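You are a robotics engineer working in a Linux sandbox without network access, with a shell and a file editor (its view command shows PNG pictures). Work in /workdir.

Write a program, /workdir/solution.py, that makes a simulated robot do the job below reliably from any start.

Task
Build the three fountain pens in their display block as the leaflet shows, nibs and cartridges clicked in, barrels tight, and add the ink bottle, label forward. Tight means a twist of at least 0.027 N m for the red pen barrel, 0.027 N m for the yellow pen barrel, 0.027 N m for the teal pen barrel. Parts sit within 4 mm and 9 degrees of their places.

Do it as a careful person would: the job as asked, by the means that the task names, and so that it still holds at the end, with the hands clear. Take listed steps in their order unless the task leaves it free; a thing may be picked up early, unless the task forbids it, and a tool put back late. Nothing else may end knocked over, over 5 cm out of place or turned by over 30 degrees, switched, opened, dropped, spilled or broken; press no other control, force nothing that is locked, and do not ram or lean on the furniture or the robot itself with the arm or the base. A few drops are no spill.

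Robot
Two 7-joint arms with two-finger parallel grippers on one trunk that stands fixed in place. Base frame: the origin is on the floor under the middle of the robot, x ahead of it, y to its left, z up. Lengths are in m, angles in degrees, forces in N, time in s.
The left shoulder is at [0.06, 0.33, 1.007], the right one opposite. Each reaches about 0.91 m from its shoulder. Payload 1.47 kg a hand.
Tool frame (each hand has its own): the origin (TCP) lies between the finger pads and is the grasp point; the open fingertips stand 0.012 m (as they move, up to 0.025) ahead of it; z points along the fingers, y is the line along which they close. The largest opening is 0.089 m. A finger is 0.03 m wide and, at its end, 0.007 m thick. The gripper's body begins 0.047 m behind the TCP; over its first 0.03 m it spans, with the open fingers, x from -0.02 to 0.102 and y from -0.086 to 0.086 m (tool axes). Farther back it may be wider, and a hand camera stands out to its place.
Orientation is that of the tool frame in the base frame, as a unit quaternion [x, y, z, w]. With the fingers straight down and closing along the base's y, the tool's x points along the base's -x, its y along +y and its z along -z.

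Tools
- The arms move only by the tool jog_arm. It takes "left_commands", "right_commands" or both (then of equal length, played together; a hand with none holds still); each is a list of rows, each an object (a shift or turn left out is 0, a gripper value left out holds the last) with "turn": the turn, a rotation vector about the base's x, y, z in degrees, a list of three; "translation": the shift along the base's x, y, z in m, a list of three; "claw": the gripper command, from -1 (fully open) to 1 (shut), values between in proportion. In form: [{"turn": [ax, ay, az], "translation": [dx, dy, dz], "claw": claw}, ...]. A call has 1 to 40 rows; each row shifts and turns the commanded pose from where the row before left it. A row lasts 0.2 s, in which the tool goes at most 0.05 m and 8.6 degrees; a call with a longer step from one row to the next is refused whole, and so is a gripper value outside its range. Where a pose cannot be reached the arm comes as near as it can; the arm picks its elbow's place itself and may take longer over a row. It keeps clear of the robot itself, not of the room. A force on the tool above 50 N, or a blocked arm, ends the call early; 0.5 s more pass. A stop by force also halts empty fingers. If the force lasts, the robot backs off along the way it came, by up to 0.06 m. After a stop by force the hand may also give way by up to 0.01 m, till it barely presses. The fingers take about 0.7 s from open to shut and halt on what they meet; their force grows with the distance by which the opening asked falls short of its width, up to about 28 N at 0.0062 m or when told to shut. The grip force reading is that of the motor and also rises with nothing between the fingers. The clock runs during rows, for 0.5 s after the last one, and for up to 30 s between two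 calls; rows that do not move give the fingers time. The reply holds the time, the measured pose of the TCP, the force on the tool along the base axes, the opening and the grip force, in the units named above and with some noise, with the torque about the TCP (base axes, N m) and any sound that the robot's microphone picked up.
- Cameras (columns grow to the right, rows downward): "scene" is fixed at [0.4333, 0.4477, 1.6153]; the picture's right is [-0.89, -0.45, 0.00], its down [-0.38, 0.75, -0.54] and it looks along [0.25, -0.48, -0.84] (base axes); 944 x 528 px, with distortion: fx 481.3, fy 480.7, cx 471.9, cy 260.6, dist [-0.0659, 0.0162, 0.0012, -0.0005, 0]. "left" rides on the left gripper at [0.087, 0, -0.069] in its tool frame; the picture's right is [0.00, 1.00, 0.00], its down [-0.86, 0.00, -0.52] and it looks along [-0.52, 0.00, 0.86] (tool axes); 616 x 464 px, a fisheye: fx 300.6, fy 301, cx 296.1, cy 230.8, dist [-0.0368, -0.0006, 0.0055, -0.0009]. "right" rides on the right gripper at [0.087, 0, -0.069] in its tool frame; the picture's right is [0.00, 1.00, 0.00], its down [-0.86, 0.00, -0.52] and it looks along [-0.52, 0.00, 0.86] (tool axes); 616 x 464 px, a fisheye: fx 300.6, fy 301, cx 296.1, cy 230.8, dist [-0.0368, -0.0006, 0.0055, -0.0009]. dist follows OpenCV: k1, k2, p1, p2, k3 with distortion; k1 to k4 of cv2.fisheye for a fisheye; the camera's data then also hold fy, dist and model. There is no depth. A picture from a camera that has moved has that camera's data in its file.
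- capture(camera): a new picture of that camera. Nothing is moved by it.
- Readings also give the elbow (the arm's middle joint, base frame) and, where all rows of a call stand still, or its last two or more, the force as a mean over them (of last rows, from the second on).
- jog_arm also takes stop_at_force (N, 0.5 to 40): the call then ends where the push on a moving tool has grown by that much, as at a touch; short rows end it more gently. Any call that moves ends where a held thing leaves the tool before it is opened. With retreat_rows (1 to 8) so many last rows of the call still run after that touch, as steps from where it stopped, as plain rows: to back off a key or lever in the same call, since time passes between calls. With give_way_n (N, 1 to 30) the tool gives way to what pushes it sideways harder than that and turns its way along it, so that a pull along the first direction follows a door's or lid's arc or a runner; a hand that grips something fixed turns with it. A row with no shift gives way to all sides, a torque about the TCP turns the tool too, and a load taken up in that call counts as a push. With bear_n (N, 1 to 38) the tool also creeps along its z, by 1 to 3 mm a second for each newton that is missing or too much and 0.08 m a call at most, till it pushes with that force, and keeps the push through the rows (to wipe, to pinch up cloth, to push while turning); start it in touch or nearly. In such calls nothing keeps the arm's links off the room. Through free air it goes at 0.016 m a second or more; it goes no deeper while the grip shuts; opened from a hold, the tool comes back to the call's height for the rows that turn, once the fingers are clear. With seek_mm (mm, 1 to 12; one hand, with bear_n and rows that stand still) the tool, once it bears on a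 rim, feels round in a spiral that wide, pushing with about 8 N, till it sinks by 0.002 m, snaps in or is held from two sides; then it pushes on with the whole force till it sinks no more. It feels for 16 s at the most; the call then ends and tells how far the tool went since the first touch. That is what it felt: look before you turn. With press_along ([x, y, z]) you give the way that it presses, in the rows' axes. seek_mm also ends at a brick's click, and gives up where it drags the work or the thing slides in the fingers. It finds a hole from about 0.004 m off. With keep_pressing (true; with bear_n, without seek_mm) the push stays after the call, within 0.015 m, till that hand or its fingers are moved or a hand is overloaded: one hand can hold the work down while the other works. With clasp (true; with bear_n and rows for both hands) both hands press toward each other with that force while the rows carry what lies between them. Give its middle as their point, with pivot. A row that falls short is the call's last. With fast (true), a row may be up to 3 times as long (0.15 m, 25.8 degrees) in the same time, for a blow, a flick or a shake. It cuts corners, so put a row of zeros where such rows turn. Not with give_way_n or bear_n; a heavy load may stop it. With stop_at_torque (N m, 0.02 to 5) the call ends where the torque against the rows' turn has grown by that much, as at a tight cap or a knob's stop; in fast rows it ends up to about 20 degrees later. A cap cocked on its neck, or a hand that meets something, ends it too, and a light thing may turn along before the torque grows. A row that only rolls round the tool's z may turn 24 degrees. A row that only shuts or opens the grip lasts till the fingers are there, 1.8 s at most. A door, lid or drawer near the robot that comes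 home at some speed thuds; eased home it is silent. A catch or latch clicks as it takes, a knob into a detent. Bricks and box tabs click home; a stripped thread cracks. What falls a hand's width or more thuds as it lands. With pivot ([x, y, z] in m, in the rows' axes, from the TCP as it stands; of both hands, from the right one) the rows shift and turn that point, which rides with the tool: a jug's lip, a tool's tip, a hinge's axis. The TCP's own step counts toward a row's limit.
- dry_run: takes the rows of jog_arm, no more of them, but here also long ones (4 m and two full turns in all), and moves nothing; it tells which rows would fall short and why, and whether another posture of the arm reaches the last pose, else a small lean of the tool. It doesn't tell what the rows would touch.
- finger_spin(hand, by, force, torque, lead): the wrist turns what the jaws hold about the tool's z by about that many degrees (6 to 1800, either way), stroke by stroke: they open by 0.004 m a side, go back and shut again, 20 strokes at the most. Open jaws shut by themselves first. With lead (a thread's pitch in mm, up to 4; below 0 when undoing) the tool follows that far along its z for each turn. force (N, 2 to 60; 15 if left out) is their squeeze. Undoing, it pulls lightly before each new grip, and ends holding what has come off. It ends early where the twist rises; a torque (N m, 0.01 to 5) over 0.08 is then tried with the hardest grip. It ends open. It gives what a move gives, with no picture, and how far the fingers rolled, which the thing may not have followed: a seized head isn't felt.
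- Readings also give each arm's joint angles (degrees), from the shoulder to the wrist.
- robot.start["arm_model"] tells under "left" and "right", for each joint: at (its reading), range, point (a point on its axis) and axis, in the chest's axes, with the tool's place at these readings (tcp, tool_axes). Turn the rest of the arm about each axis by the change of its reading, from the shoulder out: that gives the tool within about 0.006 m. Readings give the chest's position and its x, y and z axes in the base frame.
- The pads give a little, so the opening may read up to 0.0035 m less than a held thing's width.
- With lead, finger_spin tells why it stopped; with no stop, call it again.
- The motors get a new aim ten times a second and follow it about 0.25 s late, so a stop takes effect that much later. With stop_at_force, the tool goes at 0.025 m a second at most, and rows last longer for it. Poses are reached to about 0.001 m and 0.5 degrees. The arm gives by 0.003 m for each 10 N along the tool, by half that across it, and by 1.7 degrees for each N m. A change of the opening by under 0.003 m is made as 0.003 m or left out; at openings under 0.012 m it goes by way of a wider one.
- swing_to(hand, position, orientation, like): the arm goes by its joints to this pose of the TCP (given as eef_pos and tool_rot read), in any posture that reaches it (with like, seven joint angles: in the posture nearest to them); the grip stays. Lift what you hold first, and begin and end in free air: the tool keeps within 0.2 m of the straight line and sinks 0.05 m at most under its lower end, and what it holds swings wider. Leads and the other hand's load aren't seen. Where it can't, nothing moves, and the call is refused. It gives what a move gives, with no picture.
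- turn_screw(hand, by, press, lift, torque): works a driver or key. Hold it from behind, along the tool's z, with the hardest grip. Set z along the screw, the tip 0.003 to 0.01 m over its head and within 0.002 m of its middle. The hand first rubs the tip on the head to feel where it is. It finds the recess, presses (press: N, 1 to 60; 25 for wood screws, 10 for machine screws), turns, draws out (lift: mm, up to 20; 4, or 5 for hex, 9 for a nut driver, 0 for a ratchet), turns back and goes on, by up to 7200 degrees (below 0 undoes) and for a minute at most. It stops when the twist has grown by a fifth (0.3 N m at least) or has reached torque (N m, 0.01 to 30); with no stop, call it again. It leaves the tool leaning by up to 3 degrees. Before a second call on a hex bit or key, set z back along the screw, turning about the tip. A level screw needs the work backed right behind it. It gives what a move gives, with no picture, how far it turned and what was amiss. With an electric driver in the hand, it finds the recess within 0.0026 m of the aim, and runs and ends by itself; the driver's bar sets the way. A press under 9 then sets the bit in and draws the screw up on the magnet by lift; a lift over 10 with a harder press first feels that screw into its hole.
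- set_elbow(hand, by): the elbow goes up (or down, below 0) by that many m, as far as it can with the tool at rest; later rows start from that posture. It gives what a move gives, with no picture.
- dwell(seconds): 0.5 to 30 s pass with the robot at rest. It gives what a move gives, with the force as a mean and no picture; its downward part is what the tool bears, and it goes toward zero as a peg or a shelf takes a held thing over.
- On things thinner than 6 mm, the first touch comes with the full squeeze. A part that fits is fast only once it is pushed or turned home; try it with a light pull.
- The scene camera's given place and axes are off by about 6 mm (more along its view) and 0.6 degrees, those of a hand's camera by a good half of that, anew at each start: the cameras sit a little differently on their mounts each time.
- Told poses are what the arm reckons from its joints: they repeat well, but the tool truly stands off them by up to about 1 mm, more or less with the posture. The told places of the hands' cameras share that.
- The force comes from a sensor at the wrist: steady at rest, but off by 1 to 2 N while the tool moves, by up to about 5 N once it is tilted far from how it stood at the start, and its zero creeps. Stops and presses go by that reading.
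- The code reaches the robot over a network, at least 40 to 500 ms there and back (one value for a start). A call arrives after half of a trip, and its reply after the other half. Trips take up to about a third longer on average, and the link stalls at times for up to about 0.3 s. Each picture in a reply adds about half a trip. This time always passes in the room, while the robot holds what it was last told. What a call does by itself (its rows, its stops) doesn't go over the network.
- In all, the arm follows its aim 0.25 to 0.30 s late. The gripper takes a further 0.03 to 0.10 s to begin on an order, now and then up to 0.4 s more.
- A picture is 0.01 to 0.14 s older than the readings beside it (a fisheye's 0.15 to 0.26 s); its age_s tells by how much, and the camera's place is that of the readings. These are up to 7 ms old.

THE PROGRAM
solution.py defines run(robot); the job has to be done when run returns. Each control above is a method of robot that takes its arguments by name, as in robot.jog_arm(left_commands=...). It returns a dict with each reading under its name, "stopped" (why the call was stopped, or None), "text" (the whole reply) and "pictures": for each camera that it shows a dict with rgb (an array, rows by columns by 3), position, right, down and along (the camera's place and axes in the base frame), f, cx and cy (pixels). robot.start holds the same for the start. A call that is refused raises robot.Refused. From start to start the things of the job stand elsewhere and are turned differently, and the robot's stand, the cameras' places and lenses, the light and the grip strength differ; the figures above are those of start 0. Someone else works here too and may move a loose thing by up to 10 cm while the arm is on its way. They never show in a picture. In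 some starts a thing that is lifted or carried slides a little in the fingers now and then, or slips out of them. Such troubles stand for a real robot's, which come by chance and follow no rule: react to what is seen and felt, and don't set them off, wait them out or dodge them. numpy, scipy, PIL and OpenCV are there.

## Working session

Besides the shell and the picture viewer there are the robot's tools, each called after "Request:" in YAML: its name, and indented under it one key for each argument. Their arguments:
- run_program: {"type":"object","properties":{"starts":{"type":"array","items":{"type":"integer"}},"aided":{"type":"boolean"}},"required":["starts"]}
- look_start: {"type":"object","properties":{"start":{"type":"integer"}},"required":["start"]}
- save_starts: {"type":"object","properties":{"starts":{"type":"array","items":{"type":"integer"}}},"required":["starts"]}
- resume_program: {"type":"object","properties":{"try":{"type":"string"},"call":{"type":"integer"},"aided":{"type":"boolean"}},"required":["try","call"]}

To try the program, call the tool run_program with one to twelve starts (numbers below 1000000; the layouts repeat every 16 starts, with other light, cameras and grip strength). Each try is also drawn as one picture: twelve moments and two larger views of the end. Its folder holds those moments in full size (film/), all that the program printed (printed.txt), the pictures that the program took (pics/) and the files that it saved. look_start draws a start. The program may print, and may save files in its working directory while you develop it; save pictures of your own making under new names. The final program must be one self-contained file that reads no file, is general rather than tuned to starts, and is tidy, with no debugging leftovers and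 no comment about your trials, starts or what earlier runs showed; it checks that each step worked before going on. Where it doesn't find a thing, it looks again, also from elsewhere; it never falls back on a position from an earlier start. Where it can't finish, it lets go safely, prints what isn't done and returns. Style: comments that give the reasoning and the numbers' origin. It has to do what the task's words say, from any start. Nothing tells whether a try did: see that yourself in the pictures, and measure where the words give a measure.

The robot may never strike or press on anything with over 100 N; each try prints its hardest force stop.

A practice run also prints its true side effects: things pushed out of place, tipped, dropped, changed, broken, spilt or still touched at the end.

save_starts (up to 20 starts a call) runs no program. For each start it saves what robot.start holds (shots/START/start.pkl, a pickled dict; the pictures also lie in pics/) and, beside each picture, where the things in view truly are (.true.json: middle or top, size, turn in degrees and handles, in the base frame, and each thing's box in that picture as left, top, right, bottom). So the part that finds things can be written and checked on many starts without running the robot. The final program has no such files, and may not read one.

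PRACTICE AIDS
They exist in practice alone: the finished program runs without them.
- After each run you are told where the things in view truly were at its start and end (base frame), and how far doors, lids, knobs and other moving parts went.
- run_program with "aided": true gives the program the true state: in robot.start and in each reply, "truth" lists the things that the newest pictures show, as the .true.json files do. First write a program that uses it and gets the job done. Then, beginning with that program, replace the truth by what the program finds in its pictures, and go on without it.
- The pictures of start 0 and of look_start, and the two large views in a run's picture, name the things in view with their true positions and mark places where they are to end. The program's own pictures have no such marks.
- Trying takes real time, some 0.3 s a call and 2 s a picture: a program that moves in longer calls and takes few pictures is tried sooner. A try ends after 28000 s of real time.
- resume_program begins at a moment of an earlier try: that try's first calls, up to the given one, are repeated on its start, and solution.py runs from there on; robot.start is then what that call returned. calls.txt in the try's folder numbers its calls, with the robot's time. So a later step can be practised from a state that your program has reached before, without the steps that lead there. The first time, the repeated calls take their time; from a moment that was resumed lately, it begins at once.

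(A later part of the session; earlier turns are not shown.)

```bash
cd /workdir && sed -n 330,760p solution.py
```

```text
                self.tops[inside] = np.maximum(self.tops[inside], top)
        self.floors, self.posts = self.tops.copy(), []

    def add(self, point, radius, hole=False):
        """Add an upright part that has its top at this point, or a hole that has its floor there."""
        inside = np.linalg.norm(self.grid - point[:2], axis=2) < radius
        self.floors[inside] = point[2]
        if not hole:
            self.tops[inside] = point[2]
            self.posts.append(point)

    def without_posts(self, view):
        """The view with the upright parts blanked out, since they look like the one that is sought."""
        view, blank = copy(view), np.zeros(view.rgb.shape[:2])
        for top in self.posts:
            for point in np.linspace(at(top, 0.765), top - 0.003 * UP, 30):
                radius = 0.011 * view.lens["f"] / np.linalg.norm(point - view.position())
                cv2.circle(blank, view.pixels(point).astype(int), int(radius), np.nan, cv2.FILLED)
        view.rgb = view.rgb + blank[..., None].astype(np.float32)
        return view

    def above(self, points, floors=False):
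        cells = np.clip((points[..., :2] - self.origin) / self.cell + 0.5, 0, np.subtract(self.tops.shape, 1))
        heights = self.floors if floors else self.tops
        return points[..., 2] - heights[cells[..., 0].astype(int), cells[..., 1].astype(int)]


@cache
def sketches(part, colour, count=400, margin=0.004):
    """How a part looks from 0, 10, ... 180 degrees off its axis: points on it and in a margin round
    it, as (along the axis from its middle, toward the eye, sideways), and their paints."""
    ends, radii, names = map(np.array, zip(*part.bands))
    shaded = 0.3 * np.array(PAINTS[colour]) + (-1, -0.15, -0.25)
    paints = np.array([*(PAINTS[name or colour] for name in names), shaded, (0, 0, 0)]) * PAINT_WEIGHTS
    half, reach = part.length / 2, part.length / 2 + 0.01
    # Rays are cast through evenly scattered spots, each to where it meets the part or comes nearest.
    spots = (2 * Halton(2, seed=0).random(30 * count) - 1) * reach
    up, side = spots[abs(spots[:, 1]) < radii.max() + margin].T[..., None]
    depth, results = np.arange(reach, -reach, -0.0005), []
    for angle in np.radians(range(0, 181, 10)):
        along, near = up * np.sin(angle) + depth * np.cos(angle), depth * np.sin(angle) - up * np.cos(angle)
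        band, radius = np.searchsorted(ends[:-1], along + half), np.hypot(near, side)
        outside = np.maximum(np.maximum(radius - radii[band], abs(along) - half), 0)
        mouth = (part.mouth * along > half - 0.001) & (radius < 0.78 * radii[band])
        met = np.arange(len(up)), outside.argmin(1)
        paint = paints[np.select([outside > 0, mouth], [-1, -2], band)[met]]
        results.append(np.c_[along[met], near[met], side, paint][outside[met] < margin][:count])
    return np.array(results)


def centred(paints, shows):
    """The paints that show, less their mean."""
    mean = (shows * paints).sum(1, keepdims=True) / (shows.sum(1, keepdims=True) + 1e-9)
    return shows * (paints - mean)


def likeness(views, relief, part, colour, middles, axes, count):
    """For rows of middles and axes, how well the views correlate with so many points of the sketches
    of a part that lies so; 1 at best."""
    score = 0
    for view in views:
        eye = unit(view.position() - middles)
        side = unit(np.cross(axes, eye))
        angles = np.degrees(np.arccos((axes * eye).sum(1)))
        sketch = sketches(part, colour)[(angles / 10).round().astype(int), :count]
        points = middles[:, None] + sketch[..., :3] @ np.stack([axes, np.cross(side, axes), side], 1)
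        seen = np.log(view.colours(view.pixels(points))) @ PAINT_AXES * PAINT_WEIGHTS
        # What is down a hole does not show.
        heights = relief.above(middles[:, None] + sketch[..., :1] * axes[:, None])
        shows = np.isfinite(seen[..., :1]) & (heights[..., None] > -0.002)
        seen, expected = centred(np.nan_to_num(seen), shows), centred(sketch[..., 3:], shows)
        # The floors keep faint patterns, and small scraps of the sketch, from counting in full.
        floor = sketch[..., 3:].var(1).sum(1) * count
        score += (seen * expected).sum((1, 2)) / np.sqrt(((seen ** 2).sum((1, 2)) + 0.1 * floor)
                                                         * ((expected ** 2).sum((1, 2)) + 0.1 * floor))
    return score / len(views)


def misfit(relief, part, middles, axes):
    """How far a part that lies so is sunk into the things, or floats over them."""
    ends, radii, _ = zip(*part.bands)
    along = np.linspace(0, part.length, 12)
    sag = np.array(radii)[np.searchsorted(ends[:-1], along)] * np.hypot(axes[:, :1], axes[:, 1:2])
    keel = middles[:, None] + (along - part.length / 2)[:, None] * axes[:, None] - sag[..., None] * UP
    return np.maximum(relief.above(keel).min(1), -relief.above(keel, floors=True).min(1))


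def coloured_spots(views, relief, colour, count=6):
    """The places over the table, outside the known things, at which all views show most of a small
    patch of this colour."""
    grid = np.mgrid[0.5:0.92:0.004, -0.6:0.6:0.004, TABLE + 0.005:0.88:0.006].reshape(3, -1).T
    grid = grid[relief.above(grid) > 0]
    votes = np.zeros(len(grid))
    for view in views:
        tint = np.log(view.rgb) @ PEN_TINTS[colour]
        tint = np.nan_to_num(tint, nan=np.nanmedian(tint))
        patches = cv2.morphologyEx(tint, cv2.MORPH_TOPHAT, np.ones((35, 35))) * np.isfinite(view.rgb[..., 0])
        column, row = np.clip(view.pixels(grid).round().astype(int), 0, np.subtract(tint.shape[::-1], 1)).T
        votes += np.clip(patches[row, column], 0, 1) ** 0.5
    for _ in range(count):
        spot = grid[votes.argmax()]
        votes[np.linalg.norm(grid - spot, axis=1) < 0.03] = 0
        yield spot


def find_stray(views, relief, part, colour, homes):
    """The likeness, the middle and the axis (from foot to top) of a part that may lie any way.
    Random poses through each coloured spot are drawn, then ever nearer ones round the best.
    The pens are blanked out for that, so it is also tried upright with its middle at the homes."""
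    random, blanked = np.random.default_rng(0), [relief.without_posts(view) for view in views]

    def refine(views, middles, axes, spreads, count):
        for spread in spreads:
            draws = max(len(middles), 300)
            middles = random.normal(np.resize(middles, (draws, 3)), spread)
            axes = unit(random.normal(np.resize(axes, (draws, 3)), 3 * spread / part.length))
            scores = (likeness(views, relief, part, colour, middles, axes, count)
                      - 30 * np.maximum(misfit(relief, part, middles, axes) - 0.001 - spread, 0))
            order = scores.argsort()[::-1][:15]
            middles, axes = middles[order], axes[order]
        return scores.max(), middles[0], axes[0]

    rough, fine, results = 0.003 * 0.8 ** np.arange(5), 0.002 * 0.75 ** np.arange(7), []
    for spot in coloured_spots(blanked, relief, colour):
        # Most parts come to rest level or upright.
        spreads = np.repeat([[1, 1, 0.05], [1, 1, 1], [0.03, 0.03, 1]], 1000, 0)
        axes = unit(random.normal(scale=spreads))
        middles = spot + random.uniform(-0.4, 0.4, (len(axes), 1)) * part.length * axes
        results.append(refine(blanked, middles, axes, rough, 60))
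    # The ends look much alike, so the likeliest poses are tried both ways round.
    results.sort(key=lambda result: -result[0])
    results = [refine(blanked, middle, way * axis, fine, 400)
               for (_, middle, axis), way in product(results[:2], (1, -1))]
    for home in homes:
        score, middle, axis = refine(views, home, UP, fine, 400)
        if np.linalg.norm((middle - home)[:2]) < 0.005:
            results.append((score + 0.04, middle, axis))  # in a near tie, this is the likelier way
    return max(results, key=lambda result: result[0])


def shows_clip(view, foot, colour):
    """Whether an upright cap's clip faces the eye. Only within some 22 degrees of that is it a stripe
    with the cap's paint on both sides."""
    x, y, _ = view.position() - foot
    toward, across = np.degrees(np.arctan2(y, x)), np.arange(-0.014, 0.0141, 0.0005)
    spots = (np.linspace(at(foot, 0.78), at(foot, 0.793), 14)[:, None] + 0.009 * heading(toward)
             + across[:, None] * heading(toward + 90))
    # The gold mirrors the block, so the stripe is brown; it dulls the paint by a quarter or more.
    contrast = (np.array(PAINTS[colour]) - (0, 0.2, 0.3)) * (0, 1, 1)
    paint = np.log(view.colours(view.pixels(spots))).mean(0) @ PAINT_AXES @ contrast
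    paint = np.maximum(paint - paint[[0, -1]].max(), 0)
    filled = np.minimum(np.maximum.accumulate(paint), np.maximum.accumulate(paint[::-1])[::-1])
    return (filled - paint).max() > 0.15 * paint.max()


def stands_straight(view, foot, colour):
    """Whether a finished pen's gold tip is over its socket; the socket's play alone is 0.002 m."""
    x, y, _ = foot - view.position()
    step = np.subtract(PAINTS["gold"], PAINTS[colour])
    rim = Arc(0.894, 0.0057, PAINT_AXES @ step / (step @ step), range(210, 331, 10))
    tip, support = fit([view], rim, at(foot, np.degrees(np.arctan2(y, x))), (0.004, 0.002, 0.0015))
    return support > 0.5 and np.linalg.norm((tip - foot)[:2]) < 0.0035


# ---------------------------------------------------------------- moving

OPENING = 0.0888
# Points in the tool's axes. The hand always leans, so that it passes over the neighbouring
# parts, and pinches with the lower corner of its pads; all moves are moves of that corner.
CORNER = np.array([-0.015, 0, 0.0243])
CAMERA = np.array([0.087, 0, -0.069])
WRIST = np.array([-0.076, 0, -0.247])
# Joint angles with elbow up and wrist straight, far from every joint's limit.
EASY_POSTURE = [5, -9, 0, 125, 0, 44, 0]
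PAUSE = [{}]  # a row of zeros: the arm lags its aim by a row and would cut corners without it


def stance(azimuth, lean):
    """The tool's orientation with the fingers pointing this far from straight down toward
    this azimuth, and closing level."""
    lean = np.radians(lean)
    x = np.cos(lean) * heading(azimuth) + np.sin(lean) * UP
    z = np.sin(lean) * heading(azimuth) - np.cos(lean) * UP
    return Rotation.from_matrix(np.array([x, np.cross(z, x), z]).T)


def retreat(gap):
    """How far the fingertips have drawn back at this opening; 0.013 m when they are wide open."""
    return 0.013 * (gap / OPENING) ** 2


@cache
def hand_points(gap, shut):
    """Points about 0.008 m apart that fill the hand as it closes from gap to shut, in the tool's axes
    and from the corner."""
    # Cross sections as (z, x from, x to, half the width), taken from one hand's pictures of the other.
    body = [(-0.28, -0.125, -0.02, 0.05), (-0.16, -0.055, 0.045, 0.05), (-0.08, -0.05, 0.035, 0.053),
            (-0.075, -0.025, 0.035, 0.053), (-0.046, -0.022, 0.03, 0.053)]
    camera = [(-0.13, 0.03, 0.06, 0.01), (-0.09, 0.05, 0.112, 0.02), (-0.05, 0.068, 0.102, 0.02)]
    fingers = [(z - retreat(gap), -0.015, 0.015, gap / 2 + thick) for z, thick in (
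        (-0.07, 0.042), (-0.034, 0.038), (-0.014, 0.018), (0.012, 0.013), (CORNER[2], 0.007))]
    points = []
    for sections in map(np.array, (body, camera, fingers)):
        for z in np.union1d(sections[:, 0], np.arange(*sections[[0, -1], 0], 0.008)):
            back, front, half = (np.interp(z, sections[:, 0], column) for column in sections.T[1:])
            points += product(np.linspace(back, front, 2 + int((front - back) / 0.008)),
                              np.linspace(-half, half, 2 + int(half / 0.004)), [z])
    return np.array([(x, y, z) for x, y, z in points if abs(y) >= shut / 2 or z < -0.03]) - CORNER


def claw(gap):
    """A row that opens or shuts the fingers to this gap."""
    return [{"claw": 1 - 2 * gap / OPENING}]


class Arm:
    """One arm, the aim that it was last given, and the correction of its camera's mount."""

    def __init__(self, robot, hand):
        self.robot, self.hand = robot, hand
        self.side = 1 if hand == "left" else -1
        self.shoulder = np.array([0.06, 0.33 * self.side, 1.007])
        self.home = np.array([0.555, 0.3 * self.side, 0.995])
        self.mount = np.zeros(6)
        self.hold = 0.0  # how far the foot of what it holds hangs below the corner
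        self.snapped = False  # whether that has been heard to click in, in whatever call
        self.read(robot.start)
        self.aim_here()

    def read(self, reply):
        self.rotation = Rotation.from_quat(reply[f"{self.hand}_tool_rot"])
        self.point = reply[f"{self.hand}_eef_pos"] + self.rotation.apply(CORNER)
        self.force = np.array(reply[f"{self.hand}_contact_force"])
        torque = reply[f"{self.hand}_ft_torque"] - np.cross(self.rotation.apply(CORNER), self.force)
        self.twist = torque[2]  # about the upright through the corner
        self.gap, self.squeeze = reply[f"{self.hand}_finger_gap"], reply[f"{self.hand}_grasp_force"]
        self.joints = np.array(reply[f"{self.hand}_joint angles"])
        self.snapped |= "snap" in reply["text"]

    def aim_here(self):
        self.aim, self.aim_rotation, self.owed = self.point, self.rotation, np.zeros(3)

    @property
    def foot(self):
        return self.point[2] - self.hold

    def bearing(self, point):
        return np.degrees(np.arctan2(point[1] - self.shoulder[1], point[0] - self.shoulder[0]))

    def reaches(self, point, azimuth, lean):
        """Up to 0.63 m from shoulder to wrist the elbow is still bent and the arm follows well."""
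        wrist = point + stance(azimuth, lean).apply(WRIST - CORNER)
        return np.linalg.norm(wrist - self.shoulder) < 0.63

    def rows(self, point, rotation=None, step=0.04, turn_step=8):
        """Rows that take the corner straight from the last aim to this one."""
        start, first = self.aim, self.aim_rotation
        self.aim, self.aim_rotation = point, first if rotation is None else rotation
        turn = (self.aim_rotation * first.inv()).as_rotvec(degrees=True)
        count = 1 + int(max(np.linalg.norm(point - start) / step, np.linalg.norm(turn) / turn_step) - 1e-6)
        shares = np.linspace(0, 1, count + 1)[:, None]
        turned = Rotation.from_rotvec(shares * turn, degrees=True) * first
        rows = []
        for shift in np.diff(start + shares * (point - start) - turned.apply(CORNER), axis=0):
            # The robot rounds each shift to 0.1 mm; the remainder goes into the next row.
            rounded = (shift + self.owed).round(4)
            self.owed = self.owed + shift - rounded
            rows.append({"translation": rounded.tolist(), "turn": (turn / count).tolist()})
        return rows

    def could_follow(self, *poses):
        """Whether the arm could go through these poses from the posture that it has."""
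        twin = copy(self)
        rows = [row for pose in poses for row in twin.rows(*pose, step=0.05, turn_step=20)]
        return "fall short" not in self.robot.dry_run(**{f"{self.hand}_commands": rows})["text"]

    def fits(self, relief, point, azimuth, lean, gap, shut=0):
        """Whether the hand gets from its home to this pose and, but for its very tips, meets nothing.
        The other hand waits at home, from 0.21 m beyond the middle on."""
        if not self.reaches(point, azimuth, lean):
            return False
        hand = point + stance(azimuth, lean).apply(hand_points(round(gap, 3), shut))
        return (relief.above(hand).min() > -0.003 and (hand[:, 1] * self.side).min() > -0.16
                and self.could_follow((at(point, self.home[2]), stance(azimuth, lean)), (point, None)))

    def play(self, rows, **stops):
        """Play rows, in calls of at most 40, until one of the calls is stopped."""
        for first in range(0, len(rows), 40):
            reply = self.robot.jog_arm(**{f"{self.hand}_commands": rows[first:first + 40]}, **stops)
            self.read(reply)
            if reply["stopped"]:
                if not stops:  # unforeseen, and the robot has dropped the rest of the way
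                    self.aim_here()
                break
        return reply

    def move(self, rows, exact=True):
        """Play rows through free air. Unless the pose is only one to look from, it must be reached."""
        stopped = self.play(rows)["stopped"]
        if not stopped and np.linalg.norm(self.point - self.aim) > 0.002:
            stopped = self.play(2 * PAUSE)["stopped"]  # it may only be late
        if stopped or np.linalg.norm(self.point - self.aim) > 0.003:
            self.aim_here()
            if stopped or exact:
                raise Unfinished(stopped or f"the {self.hand} hand fell short")
        # Rows are relative, so the aim is eased toward the readings lest the two drift apart;
        # eased only, as a single pose is off by some 0.5 mm.
        self.aim = self.aim + 0.3 * (self.point - self.aim)
        astray = (self.rotation * self.aim_rotation.inv()).as_rotvec()
        self.aim_rotation = Rotation.from_rotvec(0.3 * astray) * self.aim_rotation

    def over(self, point, rotation, clear=0.0, exact=True):
        """Go up, across and down to a pose, crossing with the held part's foot at clear or higher."""
        z = max(self.aim[2], point[2], clear + self.hold)
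        rows = self.rows(at(self.aim, z), step=0.03) + PAUSE if z > self.aim[2] + 0.003 else []
        rows += self.rows(at(point, z), rotation)
        self.move(rows + (PAUSE + self.rows(point, step=0.03) if z > point[2] + 0.001 else []), exact)

    def feel(self, foot, force=2.5):
        """Go down till the foot is at this height; tells whether it touched something first."""
        rows = self.rows(at(self.aim, foot + self.hold), step=0.004)
        touched = bool(self.play(rows, stop_at_force=force)["stopped"])
        if touched:
            self.aim = at(self.aim, self.point[2] - 0.0005)
        return touched

    def release(self, gap):
        self.play(claw(gap))
        self.hold, self.snapped = 0.0, False

    def stand_off(self, target, azimuth, lean, height, clear):
        """Go where the camera has the target 11 degrees above its axis, clear of the fingers.
        The axis is tilted 31 degrees from the fingers, hence the 20."""
        eye = stance(azimuth, lean).apply(CAMERA - CORNER)
        ahead = (height + eye[2] - target[2]) * np.tan(np.radians(lean - 20))
        point = at(target - eye - ahead * heading(azimuth), height)
        self.over(point, stance(azimuth, lean), clear, exact=False)

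    def look(self):
        # The picture is up to 0.26 s older than the camera's place that comes with it.
        self.read(self.robot.dwell(seconds=0.5))
        picture = self.robot.capture(camera=self.hand)["pictures"][self.hand]
        return View(picture, self.gap, self.mount)

    def swing_home(self):
        rotation = stance(0, 20)
        with suppress(self.robot.Refused):  # then the arm goes on in the posture that it has
            self.read(self.robot.swing_to(hand=self.hand, like=EASY_POSTURE,
                                          position=(self.home - rotation.apply(CORNER)).tolist(),
                                          orientation=rotation.as_quat().tolist()))
            self.aim_here()

    def go_home(self):
        """Draw back to the arm's own side. The joints drift into twisted postures from move to
        move and would end at their limits, so here they are brought back."""
        if np.linalg.norm(self.point - self.home) > 0.01:
            with suppress(Unfinished):
                # Far out the arm cannot rise much, so the rest of the height is gained on the way.
                rise = self.rows(at(self.aim, max(self.aim[2], CLEAR + self.hold)), step=0.03)
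                self.move(rise + PAUSE + self.rows(self.home, stance(0, 20)))
        if abs(self.joints - EASY_POSTURE).max() > 25:
            self.swing_home()

    @contextmanager
    def carrying(self):
        """Where the carrying fails with the thing still in hand, set it down where it was taken."""
        point, rotation = self.aim, self.aim_rotation
        try:
            yield
        except Unfinished:
            if self.hold and self.gap > 0.004:
                self.aim_here()
                self.go_home()
                self.over(point + 0.03 * UP, rotation)
                self.feel(point[2] - self.hold)
            raise


def come_down(arm, point, rotation, height):
    """From this height, come down with open fingers around an upright thing."""
    arm.over(at(point, height), rotation)
    if arm.feel(point[2], force=4):
        raise Unfinished("the fingers met something on the way down")


def take(arm, foot, rotation, pinch, length, width):
    """Pinch an upright thing so far above its foot."""
    come_down(arm, foot + pinch * UP, rotation, foot[2] + length + 0.006)
    arm.play(claw(0))
    if abs(arm.gap - width) > 0.003:
        raise Unfinished("it was not between the fingers")
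    arm.hold = arm.point[2] - foot[2]


def peck(arm, aim, rim, inside, goal, play, tries=80):
    """Lower the held part at aim toward the height goal; tells whether its foot got below inside.
    After a touch it is lifted over the rim and tried beside, since dragged along it would take
    the loose work with it. play is how far from the hole's middle the part still goes in."""
    offsets = np.mgrid[-4:4.1:0.2, -4:4.1:0.2, 0:1].reshape(3, -1).T / 1000
    misses = []
    for _ in range(tries):
        asked, touched = arm.aim, arm.feel(goal)
        if arm.gap < 0.004:
            raise Unfinished("it slipped from the fingers")
        if not touched or arm.foot < inside or arm.snapped:
            return True
        if 0.001 < arm.foot - rim < 0.006:  # it met the rim early, so it has slid down in the fingers
            arm.hold += arm.foot - rim - 0.0005
        # Each miss makes the hole less likely where the hand was and, less so, where it was sent.
        # Sight is mostly good to 1 mm, but a part that has tipped in the fingers adds up to 3 mm.
        misses += [(arm.point, 0.75), (at(asked, arm.point[2]), 0.25)]
        odds = (1 + (offsets ** 2).sum(1) / 0.002 ** 2) ** -2
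        for point, weight in misses:
            if point[2] - arm.hold >= inside:
                odds *= 1 - weight * np.exp(-((offsets - at(point - aim, 0)) ** 2).sum(1) / (2 * play ** 2))
        lifted = max(arm.foot, rim) + 0.005 + arm.hold
        arm.move(arm.rows(at(arm.aim, lifted), step=0.01) + PAUSE
                 + arm.rows(at(aim + offsets[odds.argmax()], lifted)))
    return False


def click(arm):
    """Push the held part down, some 5 N more each time; tells whether it snapped in. Pushed straight it
    takes 9 to 15 N. If it holds out, it is let go to right itself, and may snap in even then."""
    forward = unit(at(arm.rotation.apply(UP), 0))
    for most in (16, 21, 26, 26):
        start = arm.point
        for _ in range(9):
            if arm.snapped or arm.force[2] > most:
                break
            if start[2] - arm.point[2] > 0.014:  # a cartridge slides 0.01 m before its click
```

```bash
cd /workdir && sed -n 760,1120p solution.py
```

```text
            if start[2] - arm.point[2] > 0.014:  # a cartridge slides 0.01 m before its click
                raise Unfinished("there is nothing under it")
            # A leaning hand gives way forward under the load; that is taken back to push straight.
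            astray = 0.7 * at(arm.point - start, 0) + 0.001 * forward
            if arm.play(arm.rows(arm.aim - astray - 0.006 * UP, step=0.003))["stopped"]:
                break
        arm.play(arm.rows(at(start, arm.point[2] + 0.0003), step=0.006))
        if arm.snapped:
            break
        arm.play(claw(0.02) + claw(0))
        if arm.gap < 0.004:
            raise Unfinished("it slipped from the fingers")
    return arm.snapped


def sink_cap(arm, socket, azimuths, lean):
    """Turn the held cap, its foot in the socket, from one azimuth to the next and try it at each; tells
    whether it went down. It is turned lifted, so that it cannot take the block along."""
    offset, feet = arm.aim_rotation.inv().apply(at(arm.aim - socket, 0)), {}

    def sinks(azimuth, force):
        lifted, rotation = arm.aim[2] + 0.003, stance(azimuth, lean)
        arm.move(arm.rows(at(arm.aim, lifted)) + PAUSE
                 + arm.rows(at(socket + rotation.apply(offset), lifted), rotation), exact=False)
        touched = arm.feel(Block.floor + 0.005, force)
        if arm.gap < 0.004:
            raise Unfinished("it slipped from the fingers")
        feet[azimuth] = arm.foot
        return not touched or arm.foot < Block.floor + 0.008

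    # Into a corner of the socket the clip goes only if the cap gives way by 1 mm. Held, it may
    # merely dip there, and then needs a firmer push or to be let go.
    return any(sinks(azimuth, 2.5) for azimuth in azimuths) or sinks(min(feet, key=feet.get), 6)


def ease_cap_in(arm):
    """Go on down with a cap that has brushed the socket's rim till its clip is 0.0025 m into the notch.
    Let go before that, it may turn as it falls and land on the clip."""
    caught = Block.floor + 0.011
    if arm.foot > caught and arm.feel(Block.floor + 0.005, force=6) and arm.foot > caught:
        x, y, z = arm.aim_rotation.apply(UP)
        azimuth, lean = np.degrees([np.arctan2(y, x), np.arccos(-z)])
        sink_cap(arm, arm.aim, azimuth + np.array([4, -4, 8, -8, 12, -12]), lean)


def screw_down(arm, axis, azimuth, half, lean):
    """Turn a barrel clockwise about its axis, by strokes of the whole hand from half to the one
    side of this azimuth to half to the other; tells whether it got tight."""
    # The thread is three turns of 1.6 mm; 70 degrees more take up the play and wind up the pads.
    needed = int(np.ceil((3 * 360 + 70) / (2 * half)))
    asked, tight = BARREL.width - 0.0032, False
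    for stroke in range(1, needed + 9):
        point = axis - min(0.005, 0.0016 * (stroke - 1) * 2 * half / 360) * UP
        arm.move(arm.rows(point, stance(azimuth + half, lean)))
        arm.play(claw(asked) + arm.rows(point - 0.0004 * UP, stance(azimuth - half, lean)) + 3 * PAUSE)
        if arm.gap < 0.0145:
            raise Unfinished("there is no barrel between the fingers")
        # Squeezing with 11 to 16 N, the pads slip at 0.07 to 0.13 N m: well above tight, and too
        # little to turn the block. Grippers differ, so the gap is led by the force (4.5 N a mm).
        asked += 0.7 * (arm.squeeze - np.clip(12 + stroke - needed, 11, 16)) / 4500
        # The sensor's zero creeps and is off while the hand moves, so the twist is what goes at
        # rest when the fingers open. That is good to 0.02 N m, hence 0.05 for the 0.027 asked.
        wound = arm.twist
        arm.play(claw(0.028) + 3 * PAUSE)
        tight = stroke >= needed and wound - arm.twist > 0.05
        if tight:
            break
    # The pen has gone along till its clip is wedged in the notch, and slipping pads roll it askew.
    # Pinched from the other side it stands upright, and it turns back freely.
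    arm.move(arm.rows(arm.aim, stance(azimuth + half - 4, lean)))
    arm.play(claw(asked) + 3 * PAUSE + arm.rows(arm.aim, stance(azimuth + half, lean)) + PAUSE)
    arm.release(0.028)
    return tight


# ---------------------------------------------------------------- the job

Part = namedtuple("Part", [
    "name", "rack",
    "row", "deck", "foot",  # how far back in the rack it stands, the rack's height there, its foot's
    "length",
    "bands",  # from its foot up: to what length it has what radius and paint (None: the pen's colour)
    "mouth",  # 1 if it is open at its top, -1 if at its foot
    "coloured",  # from what height to what height in the rack, and at what radius, it shows that colour
    "pinch", "width",  # how far from its foot it is taken, and its width there
    "end",  # how far from its foot it is taken when it lies, to be stood up
    "fitting",  # in the pen, its foot's heights on the rim, just inside and on the seat; the play there
    "entry", "built",  # the top of what it goes into or over, and its own top once it is home
    "clear"])  # a height above all that stands on the table by then
CAP = Part("cap", SteppedRack, row=0.03, deck=0.763, foot=0.744, length=0.062,
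           bands=((0.001, 0.0055, None), (0.003, 0.0072, None), (0.055, 0.0082, None),
                  (0.062, 0.0084, "gold")), mouth=1,
           coloured=(0.775, 0.8, 0.008), pinch=0.046, width=0.0165, end=0.063,
           fitting=(0.772, 0.769, 0.752, 0.0008), entry=0.772, built=0.812, clear=0.83)
NIB = Part("nib", SteppedRack, row=-0.033, deck=0.79, foot=0.764, length=0.043,
           bands=((0.013, 0.003, "black"), (0.025, 0.0055, "black"), (0.0315, 0.008, None),
                  (0.043, 0.0054, "gold")), mouth=1,
           coloured=(0.792, 0.796, 0.007), pinch=0.033, width=0.0108, end=0.038,
           fitting=(0.812, 0.796, 0.788, 0.001), entry=0.812, built=0.829, clear=0.845)
CARTRIDGE = Part("cartridge", FlatRack, row=-0.03, deck=0.76, foot=0.745, length=0.048,
                 bands=((0.004, 0.0026, None), (0.037, 0.0036, None), (0.042, 0.0036, "white"),
                        (0.048, 0.0036, None)), mouth=0,
                 coloured=(0.765, 0.785, 0.0036), pinch=0.028, width=0.0072, end=0.044,
                 fitting=(0.829, 0.8268, 0.8245, 0.001), entry=0.829, built=0.86, clear=0.875)
BARREL = Part("barrel", FlatRack, row=0.03, deck=0.76, foot=0.745, length=0.08,
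              bands=((0.066, 0.008, None), (0.072, 0.007, None), (0.076, 0.0057, None),
                     (0.08, 0.0035, "gold")), mouth=-1,
              coloured=(0.765, 0.82, 0.008), pinch=0.048, width=0.016, end=0.058,
              fitting=(0.829, 0.826, 0.822, 0.0005), entry=0.86, built=0.898, clear=CLEAR)
PARTS = (CAP, NIB, CARTRIDGE, BARREL)
# Places (x, y toward the arm's own side, lean) from which a hand at its home's height sees,
# between them, all of the table that it can reach.
LOOKOUTS = [(0.555, 0.3, 20), (0.58, 0.12, 25), (0.58, 0.15, 10), (0.6, 0.15, 40),
            (0.6, 0.42, 25), (0.58, 0, 10)]
POCKET = (Block.pocket, 0, Block.top)


def socket_of(colour):
    return Block.sockets[colour], 0, Block.top


class Workplace:
    """The two arms, and what they know of the things on the table."""

    def __init__(self, robot):
        self.left, self.right = Arm(robot, "left"), Arm(robot, "right")
        self.arm = self.left  # the one at work; the other one waits at home
        self.owners = {SteppedRack: self.left, FlatRack: self.right}
        self.poses = {}  # where each thing was last seen
        self.slots = {}  # (part, colour): its spot on the rack
        self.added = set()  # those of them that are in the block
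        self.lost = {}  # those that a failed step has left somewhere, and about where
        self.failed_grips = []

    def take_arm(self, arm):
        """Each step begins with both arms at home."""
        self.arm.go_home()
        self.arm = arm
        return arm

    def nearer_arm(self, point):
        return self.left if point[1] > 0 else self.right

    def locate(self, view, thing):
        """Update the thing's pose from this view; tells whether it shows there."""
        # The block's pocket is as dark as the bottle and has the same outline.
        results = search(view, thing, [placed(self.poses[Block], POCKET)] if thing is Bottle else [])
        if thing in self.poses:
            results.append(fit([view], thing, self.poses[thing], (0.006, 0.003, 0.0015)))
        pose, support = max(results, key=lambda result: result[1], default=(None, 0))
        if support >= thing.least_support:
            if thing is Bottle and thing in self.poses:  # square: keep to the same face
                pose[2] += 90 * round((self.poses[thing][2] - pose[2]) / 90)
            self.poses[thing] = pose
        return support >= thing.least_support

    def find(self, arm, thing):
        self.take_arm(arm)
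        for x, y, lean in LOOKOUTS:
            arm.over(np.array([x, y * arm.side, arm.home[2]]), stance(0, lean), exact=False)
            if self.locate(arm.look(), thing):
                return
        raise Unfinished(f"the {thing.name} is not to be seen")

    def sight(self, arm, thing, spot, angle, lean, height, clear):
        """Look at a spot on a thing from close by, at this angle to its facing, until the thing
        is where the look before had it: someone may move it. Returns the last view."""
        for _ in range(6):
            before = placed(self.poses[thing], spot)
            arm.stand_off(before, self.poses[thing][2] + angle, lean, height, clear)
            view = arm.look()
            if not self.locate(view, thing):
                self.find(arm, thing)
            elif np.linalg.norm(placed(self.poses[thing], spot) - before) < 0.004:
                return view
        raise Unfinished(f"two looks at the {thing.name} do not agree")

    def survey(self, rack):
        """Find a rack and the block, calibrate the arm's camera, and tell the parts' colours."""
        arm = self.owners[rack]
        self.find(arm, rack)
        self.find(arm, Block)
        # The camera sits some millimetres off its told place. Only its true place makes views of
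        # the block from different sides, heights and leans agree.
        angle, views = arm.bearing(self.poses[Block]) - self.poses[Block][2], []
        for right, aside, lean, height in ((0, 0, 25, 0.93), (-0.05, -35, 35, 0.86), (0, 0, 45, 0.86),
                                           (0.05, 35, 35, 0.86)):
            spot = placed(self.poses[Block], (right, 0, Block.top))
            arm.stand_off(spot, self.poses[Block][2] + angle + aside, lean, height, 0.86)
            views.append(arm.look())
        self.poses[Block], support = fit(views, Block, self.poses[Block], calibrate=True)
        if support < 0.45:
            arm.mount[:] = 0
            raise Unfinished("the views of the block do not agree")
        self.read_colours(arm, rack)

    def read_colours(self, arm, rack):
        """Note which colour stands in which slot, looking at the rack's front row and over it."""
        for angle in (0, -20, 20):
            view = self.sight(arm, rack, (0, -0.03, rack.middle), angle, 40, 0.86, 0.86)
            slots = {}
            for part in (part for part in PARTS if part.rack is rack):
                spots = [(right, part.row, part.deck) for right in rack.slots]
                colours = name_colours(view, placed(self.poses[rack], spots), *part.coloured)
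                slots.update({(part, colour): spot for colour, spot in zip(colours or (), spots)})
            if len(slots) == 6:
                self.slots.update(slots)
                return
        raise Unfinished("the parts' colours cannot be told apart")

    def stand_in(self, arm, part, thing, hole, angle, lean, ahead=0.0):
        """Stand the held part in a hole of a rack or the block; tells whether its foot went in.
        ahead is how far in front of the corner it hangs."""
        deck = hole[2]
        with suppress(Unfinished):
            self.sight(arm, thing, hole, angle, min(lean, 40), 0.835 + arm.hold, part.clear)  # over the racks
        azimuth = self.poses[thing][2] + angle
        aim = placed(self.poses[thing], hole) - ahead * heading(azimuth)
        arm.over(at(aim, deck + 0.008 + arm.hold), stance(azimuth, lean), part.clear)
        # A cap gets 0.0085 m in before its clip lands; inside is half of that.
        if peck(arm, aim, deck, deck - 0.0045, deck - min(0.015, arm.hold - 0.002), play=0.001, tries=40):
            return True
        arm.feel(deck - 0.002)  # then it is at least let go standing
        return False


class Grip:
    """A way to pinch a part that has got away: from this azimuth and lean, so far from its foot."""

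    def __init__(self, part, foot, axis, azimuth, lean, place):
        self.azimuth, self.lean, self.lies = azimuth, lean, abs(axis[2]) < 0.7
        self.width = 2 * max(radius for _, radius, _ in part.bands)
        # The fingers turn a part that lies askew their way as they close, but need room for it.
        self.skew = abs(axis @ heading(azimuth + 90))
        self.gap = self.width + 0.011 + 0.045 * self.skew
        # Beside a part that lies, the pads' lowest corner goes down to the ground. When the hand
        # leans back, that is their other corner.
        other_corner = stance(azimuth, lean).apply([0.03 * (lean < 0), 0, 0])
        offset = (0.001 - self.width / 2) * self.lies * UP - other_corner
        self.point = foot + place * axis + offset
        # The leans at which the part would be upright and level, and which way its top then points.
        rise = np.degrees(np.arctan2(axis[2], axis @ heading(azimuth)))
        self.upright, self.level = lean + 90 - rise, (lean - rise + 75) % 180 - 75
        self.turn = rise + self.level - lean
        # Where its foot hangs when it is upright.
        along, _, across = stance(azimuth, rise).inv().apply(offset)
        self.hold, self.ahead = place + along, -across
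        # Under 30 degrees the gripper is on the part's top, over 70 the wrist is on the table.
        self.stands_up = 29 < self.upright < 70 and self.hold > 0.01 and self.skew < 0.25

    def is_like(self, other):
        return np.linalg.norm(self.point - other.point) < 0.01 and abs(self.azimuth - other.azimuth) < 25

    def take(self, arm):
        arm.release(self.gap)
        arm.over(self.point + 0.035 * UP, stance(self.azimuth, self.lean))
        if arm.feel(self.point[2] - 0.005 * self.lies):
            if arm.foot > self.point[2] + 0.004:
                raise Unfinished("the fingers met something on the way down")
            arm.move(arm.rows(arm.aim + (0.001 + retreat(self.gap) - retreat(self.width)) * UP))
        arm.play(claw(0))
        if not 0.004 < arm.gap < self.width + 0.007:
            raise Unfinished("it was not between the fingers")
        arm.hold = np.clip(self.hold, 0.001, 0.06)


class EndToEnd(Grip):
    """A grip on both ends of a part that lies along a wall, where only the pads' edges get to it:
    their front edges if the wall is behind it, else their corners."""
    lies, stands_up, hold = True, False, 0

    def __init__(self, part, foot, axis, azimuth, lean, wall_behind):
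        self.azimuth, self.lean, self.level = azimuth, lean, lean
        self.width, self.gap = part.length, min(part.length + 0.014, OPENING)
        self.skew = 3 * np.hypot(axis @ heading(azimuth), axis[2])  # its ends soon miss the pads
        self.turn = np.copysign(90, axis @ heading(azimuth + 90))
        radius = part.width / 2
        short = min(0.025, radius / np.tan(np.radians(lean))) if wall_behind else radius / 2
        self.point = (foot + part.length / 2 * axis + (0.001 - radius) * UP - short * heading(azimuth)
                      + stance(azimuth, lean).apply(retreat(self.width) * UP))


class Recovery:
    """Brings a part that has got away back into its slot. A cap goes straight to its socket instead:
    it has to be turned to the notch, and only the block is heavy enough for that.

    A part that lies can be stood up only from a grip that leans back over its top, and that is in
    reach only near the robot. So it is mostly laid down there first, the right way round."""

    def __init__(self, work, part, colour):
        self.work, self.part, self.colour = work, part, colour
        self.slot, self.socket = work.slots[part, colour], socket_of(colour)
        self.owner = work.owners[part.rack]  # the arm that stands it up
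        if part is CAP:
            self.owner = work.nearer_arm(placed(work.poses[Block], self.socket))

    def run(self):
        """Tells whether the part is in its pen; else it is in its slot."""
        work, part = self.work, self.part
        for thing in (SteppedRack, FlatRack, Block, Bottle):  # the fingers have to keep clear of them all
            work.find(work.owners.get(thing, work.right), thing)
        for _ in range(8):
            middle, axis = self.find()
            if self.is_in_pen(middle, axis) or self.is_in_slot(middle, axis):
                return self.is_in_pen(middle, axis)
            work.take_arm(work.arm)
            arm, grip = self.choose_grip(middle - part.length / 2 * axis, axis)
            try:
                grip.take(work.take_arm(arm))
            except Unfinished:
                work.failed_grips.append(grip)
                raise
            with arm.carrying():
                arm.move(arm.rows(arm.aim + 0.03 * UP, step=0.012))
                arm.go_home()
                if arm.gap < 0.004:
                    raise Unfinished("it slipped from the fingers")
                if grip.stands_up:
                    self.stand_up(arm, grip)
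                else:
                    self.lay_down(arm, grip)
            work.lost[part, self.colour] = arm.point
        raise Unfinished("it does not stay where it is put")

    def stands(self, middle, axis, thing, hole, highest):
        """Whether the part, lying so, is upright in this hole with its top no higher than that."""
        top = middle + self.part.length / 2 * axis
        aside = np.linalg.norm((top - placed(self.work.poses[thing], hole))[:2])
        return axis[2] > 0.95 and aside < 0.007 and top[2] < highest

    def is_in_pen(self, middle, axis):
        # A cap has to be down; the others rest up to 0.005 m higher till they are fastened.
        highest = self.part.built + (0.005 if self.part is CAP else 0.009)
        return self.stands(middle, axis, Block, self.socket, highest)

    def is_in_slot(self, middle, axis):
        return self.stands(middle, axis, self.part.rack, self.slot, self.part.foot + self.part.length + 0.004)

    def relief(self):
        """The table with all else that stands on it."""
        work, part = self.work, self.part
        relief, block = Relief(work.poses), work.poses[Block]
        relief.add(placed(block, (Block.pocket, 0, Block.floor)), 0.022, hole=True)
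        for (other, colour), slot in work.slots.items():  # each pen's parts come in their order
            stands = placed(work.poses[other.rack], slot)
            if (other, colour) in work.added:
                relief.add(at(placed(block, socket_of(colour)), other.built), 0.01)
            elif (other, colour) == (part, self.colour) or other is CAP:
                relief.add(at(placed(block, socket_of(colour)), other.built - other.length), 0.006, hole=True)
            if (other, colour) in work.added or (other, colour) in work.lost:
                relief.add(at(stands, other.foot), 0.006, hole=True)
            else:
                relief.add(at(stands, other.foot + other.length), 0.01)
        return relief

    def look_round(self, target):
        """The likeness, the middle and the axis of what is most like the part in four views of a spot."""
        work, part = self.work, self.part
        arm, views = work.nearer_arm(target), []
        spot = np.clip(at(target, 0.76), (0.58, -0.42, 0), (0.88, 0.42, 1))  # for the arm's sake
        for aside, lean in ((-45, 45), (0, 45), (45, 45), (0, 20)):
```

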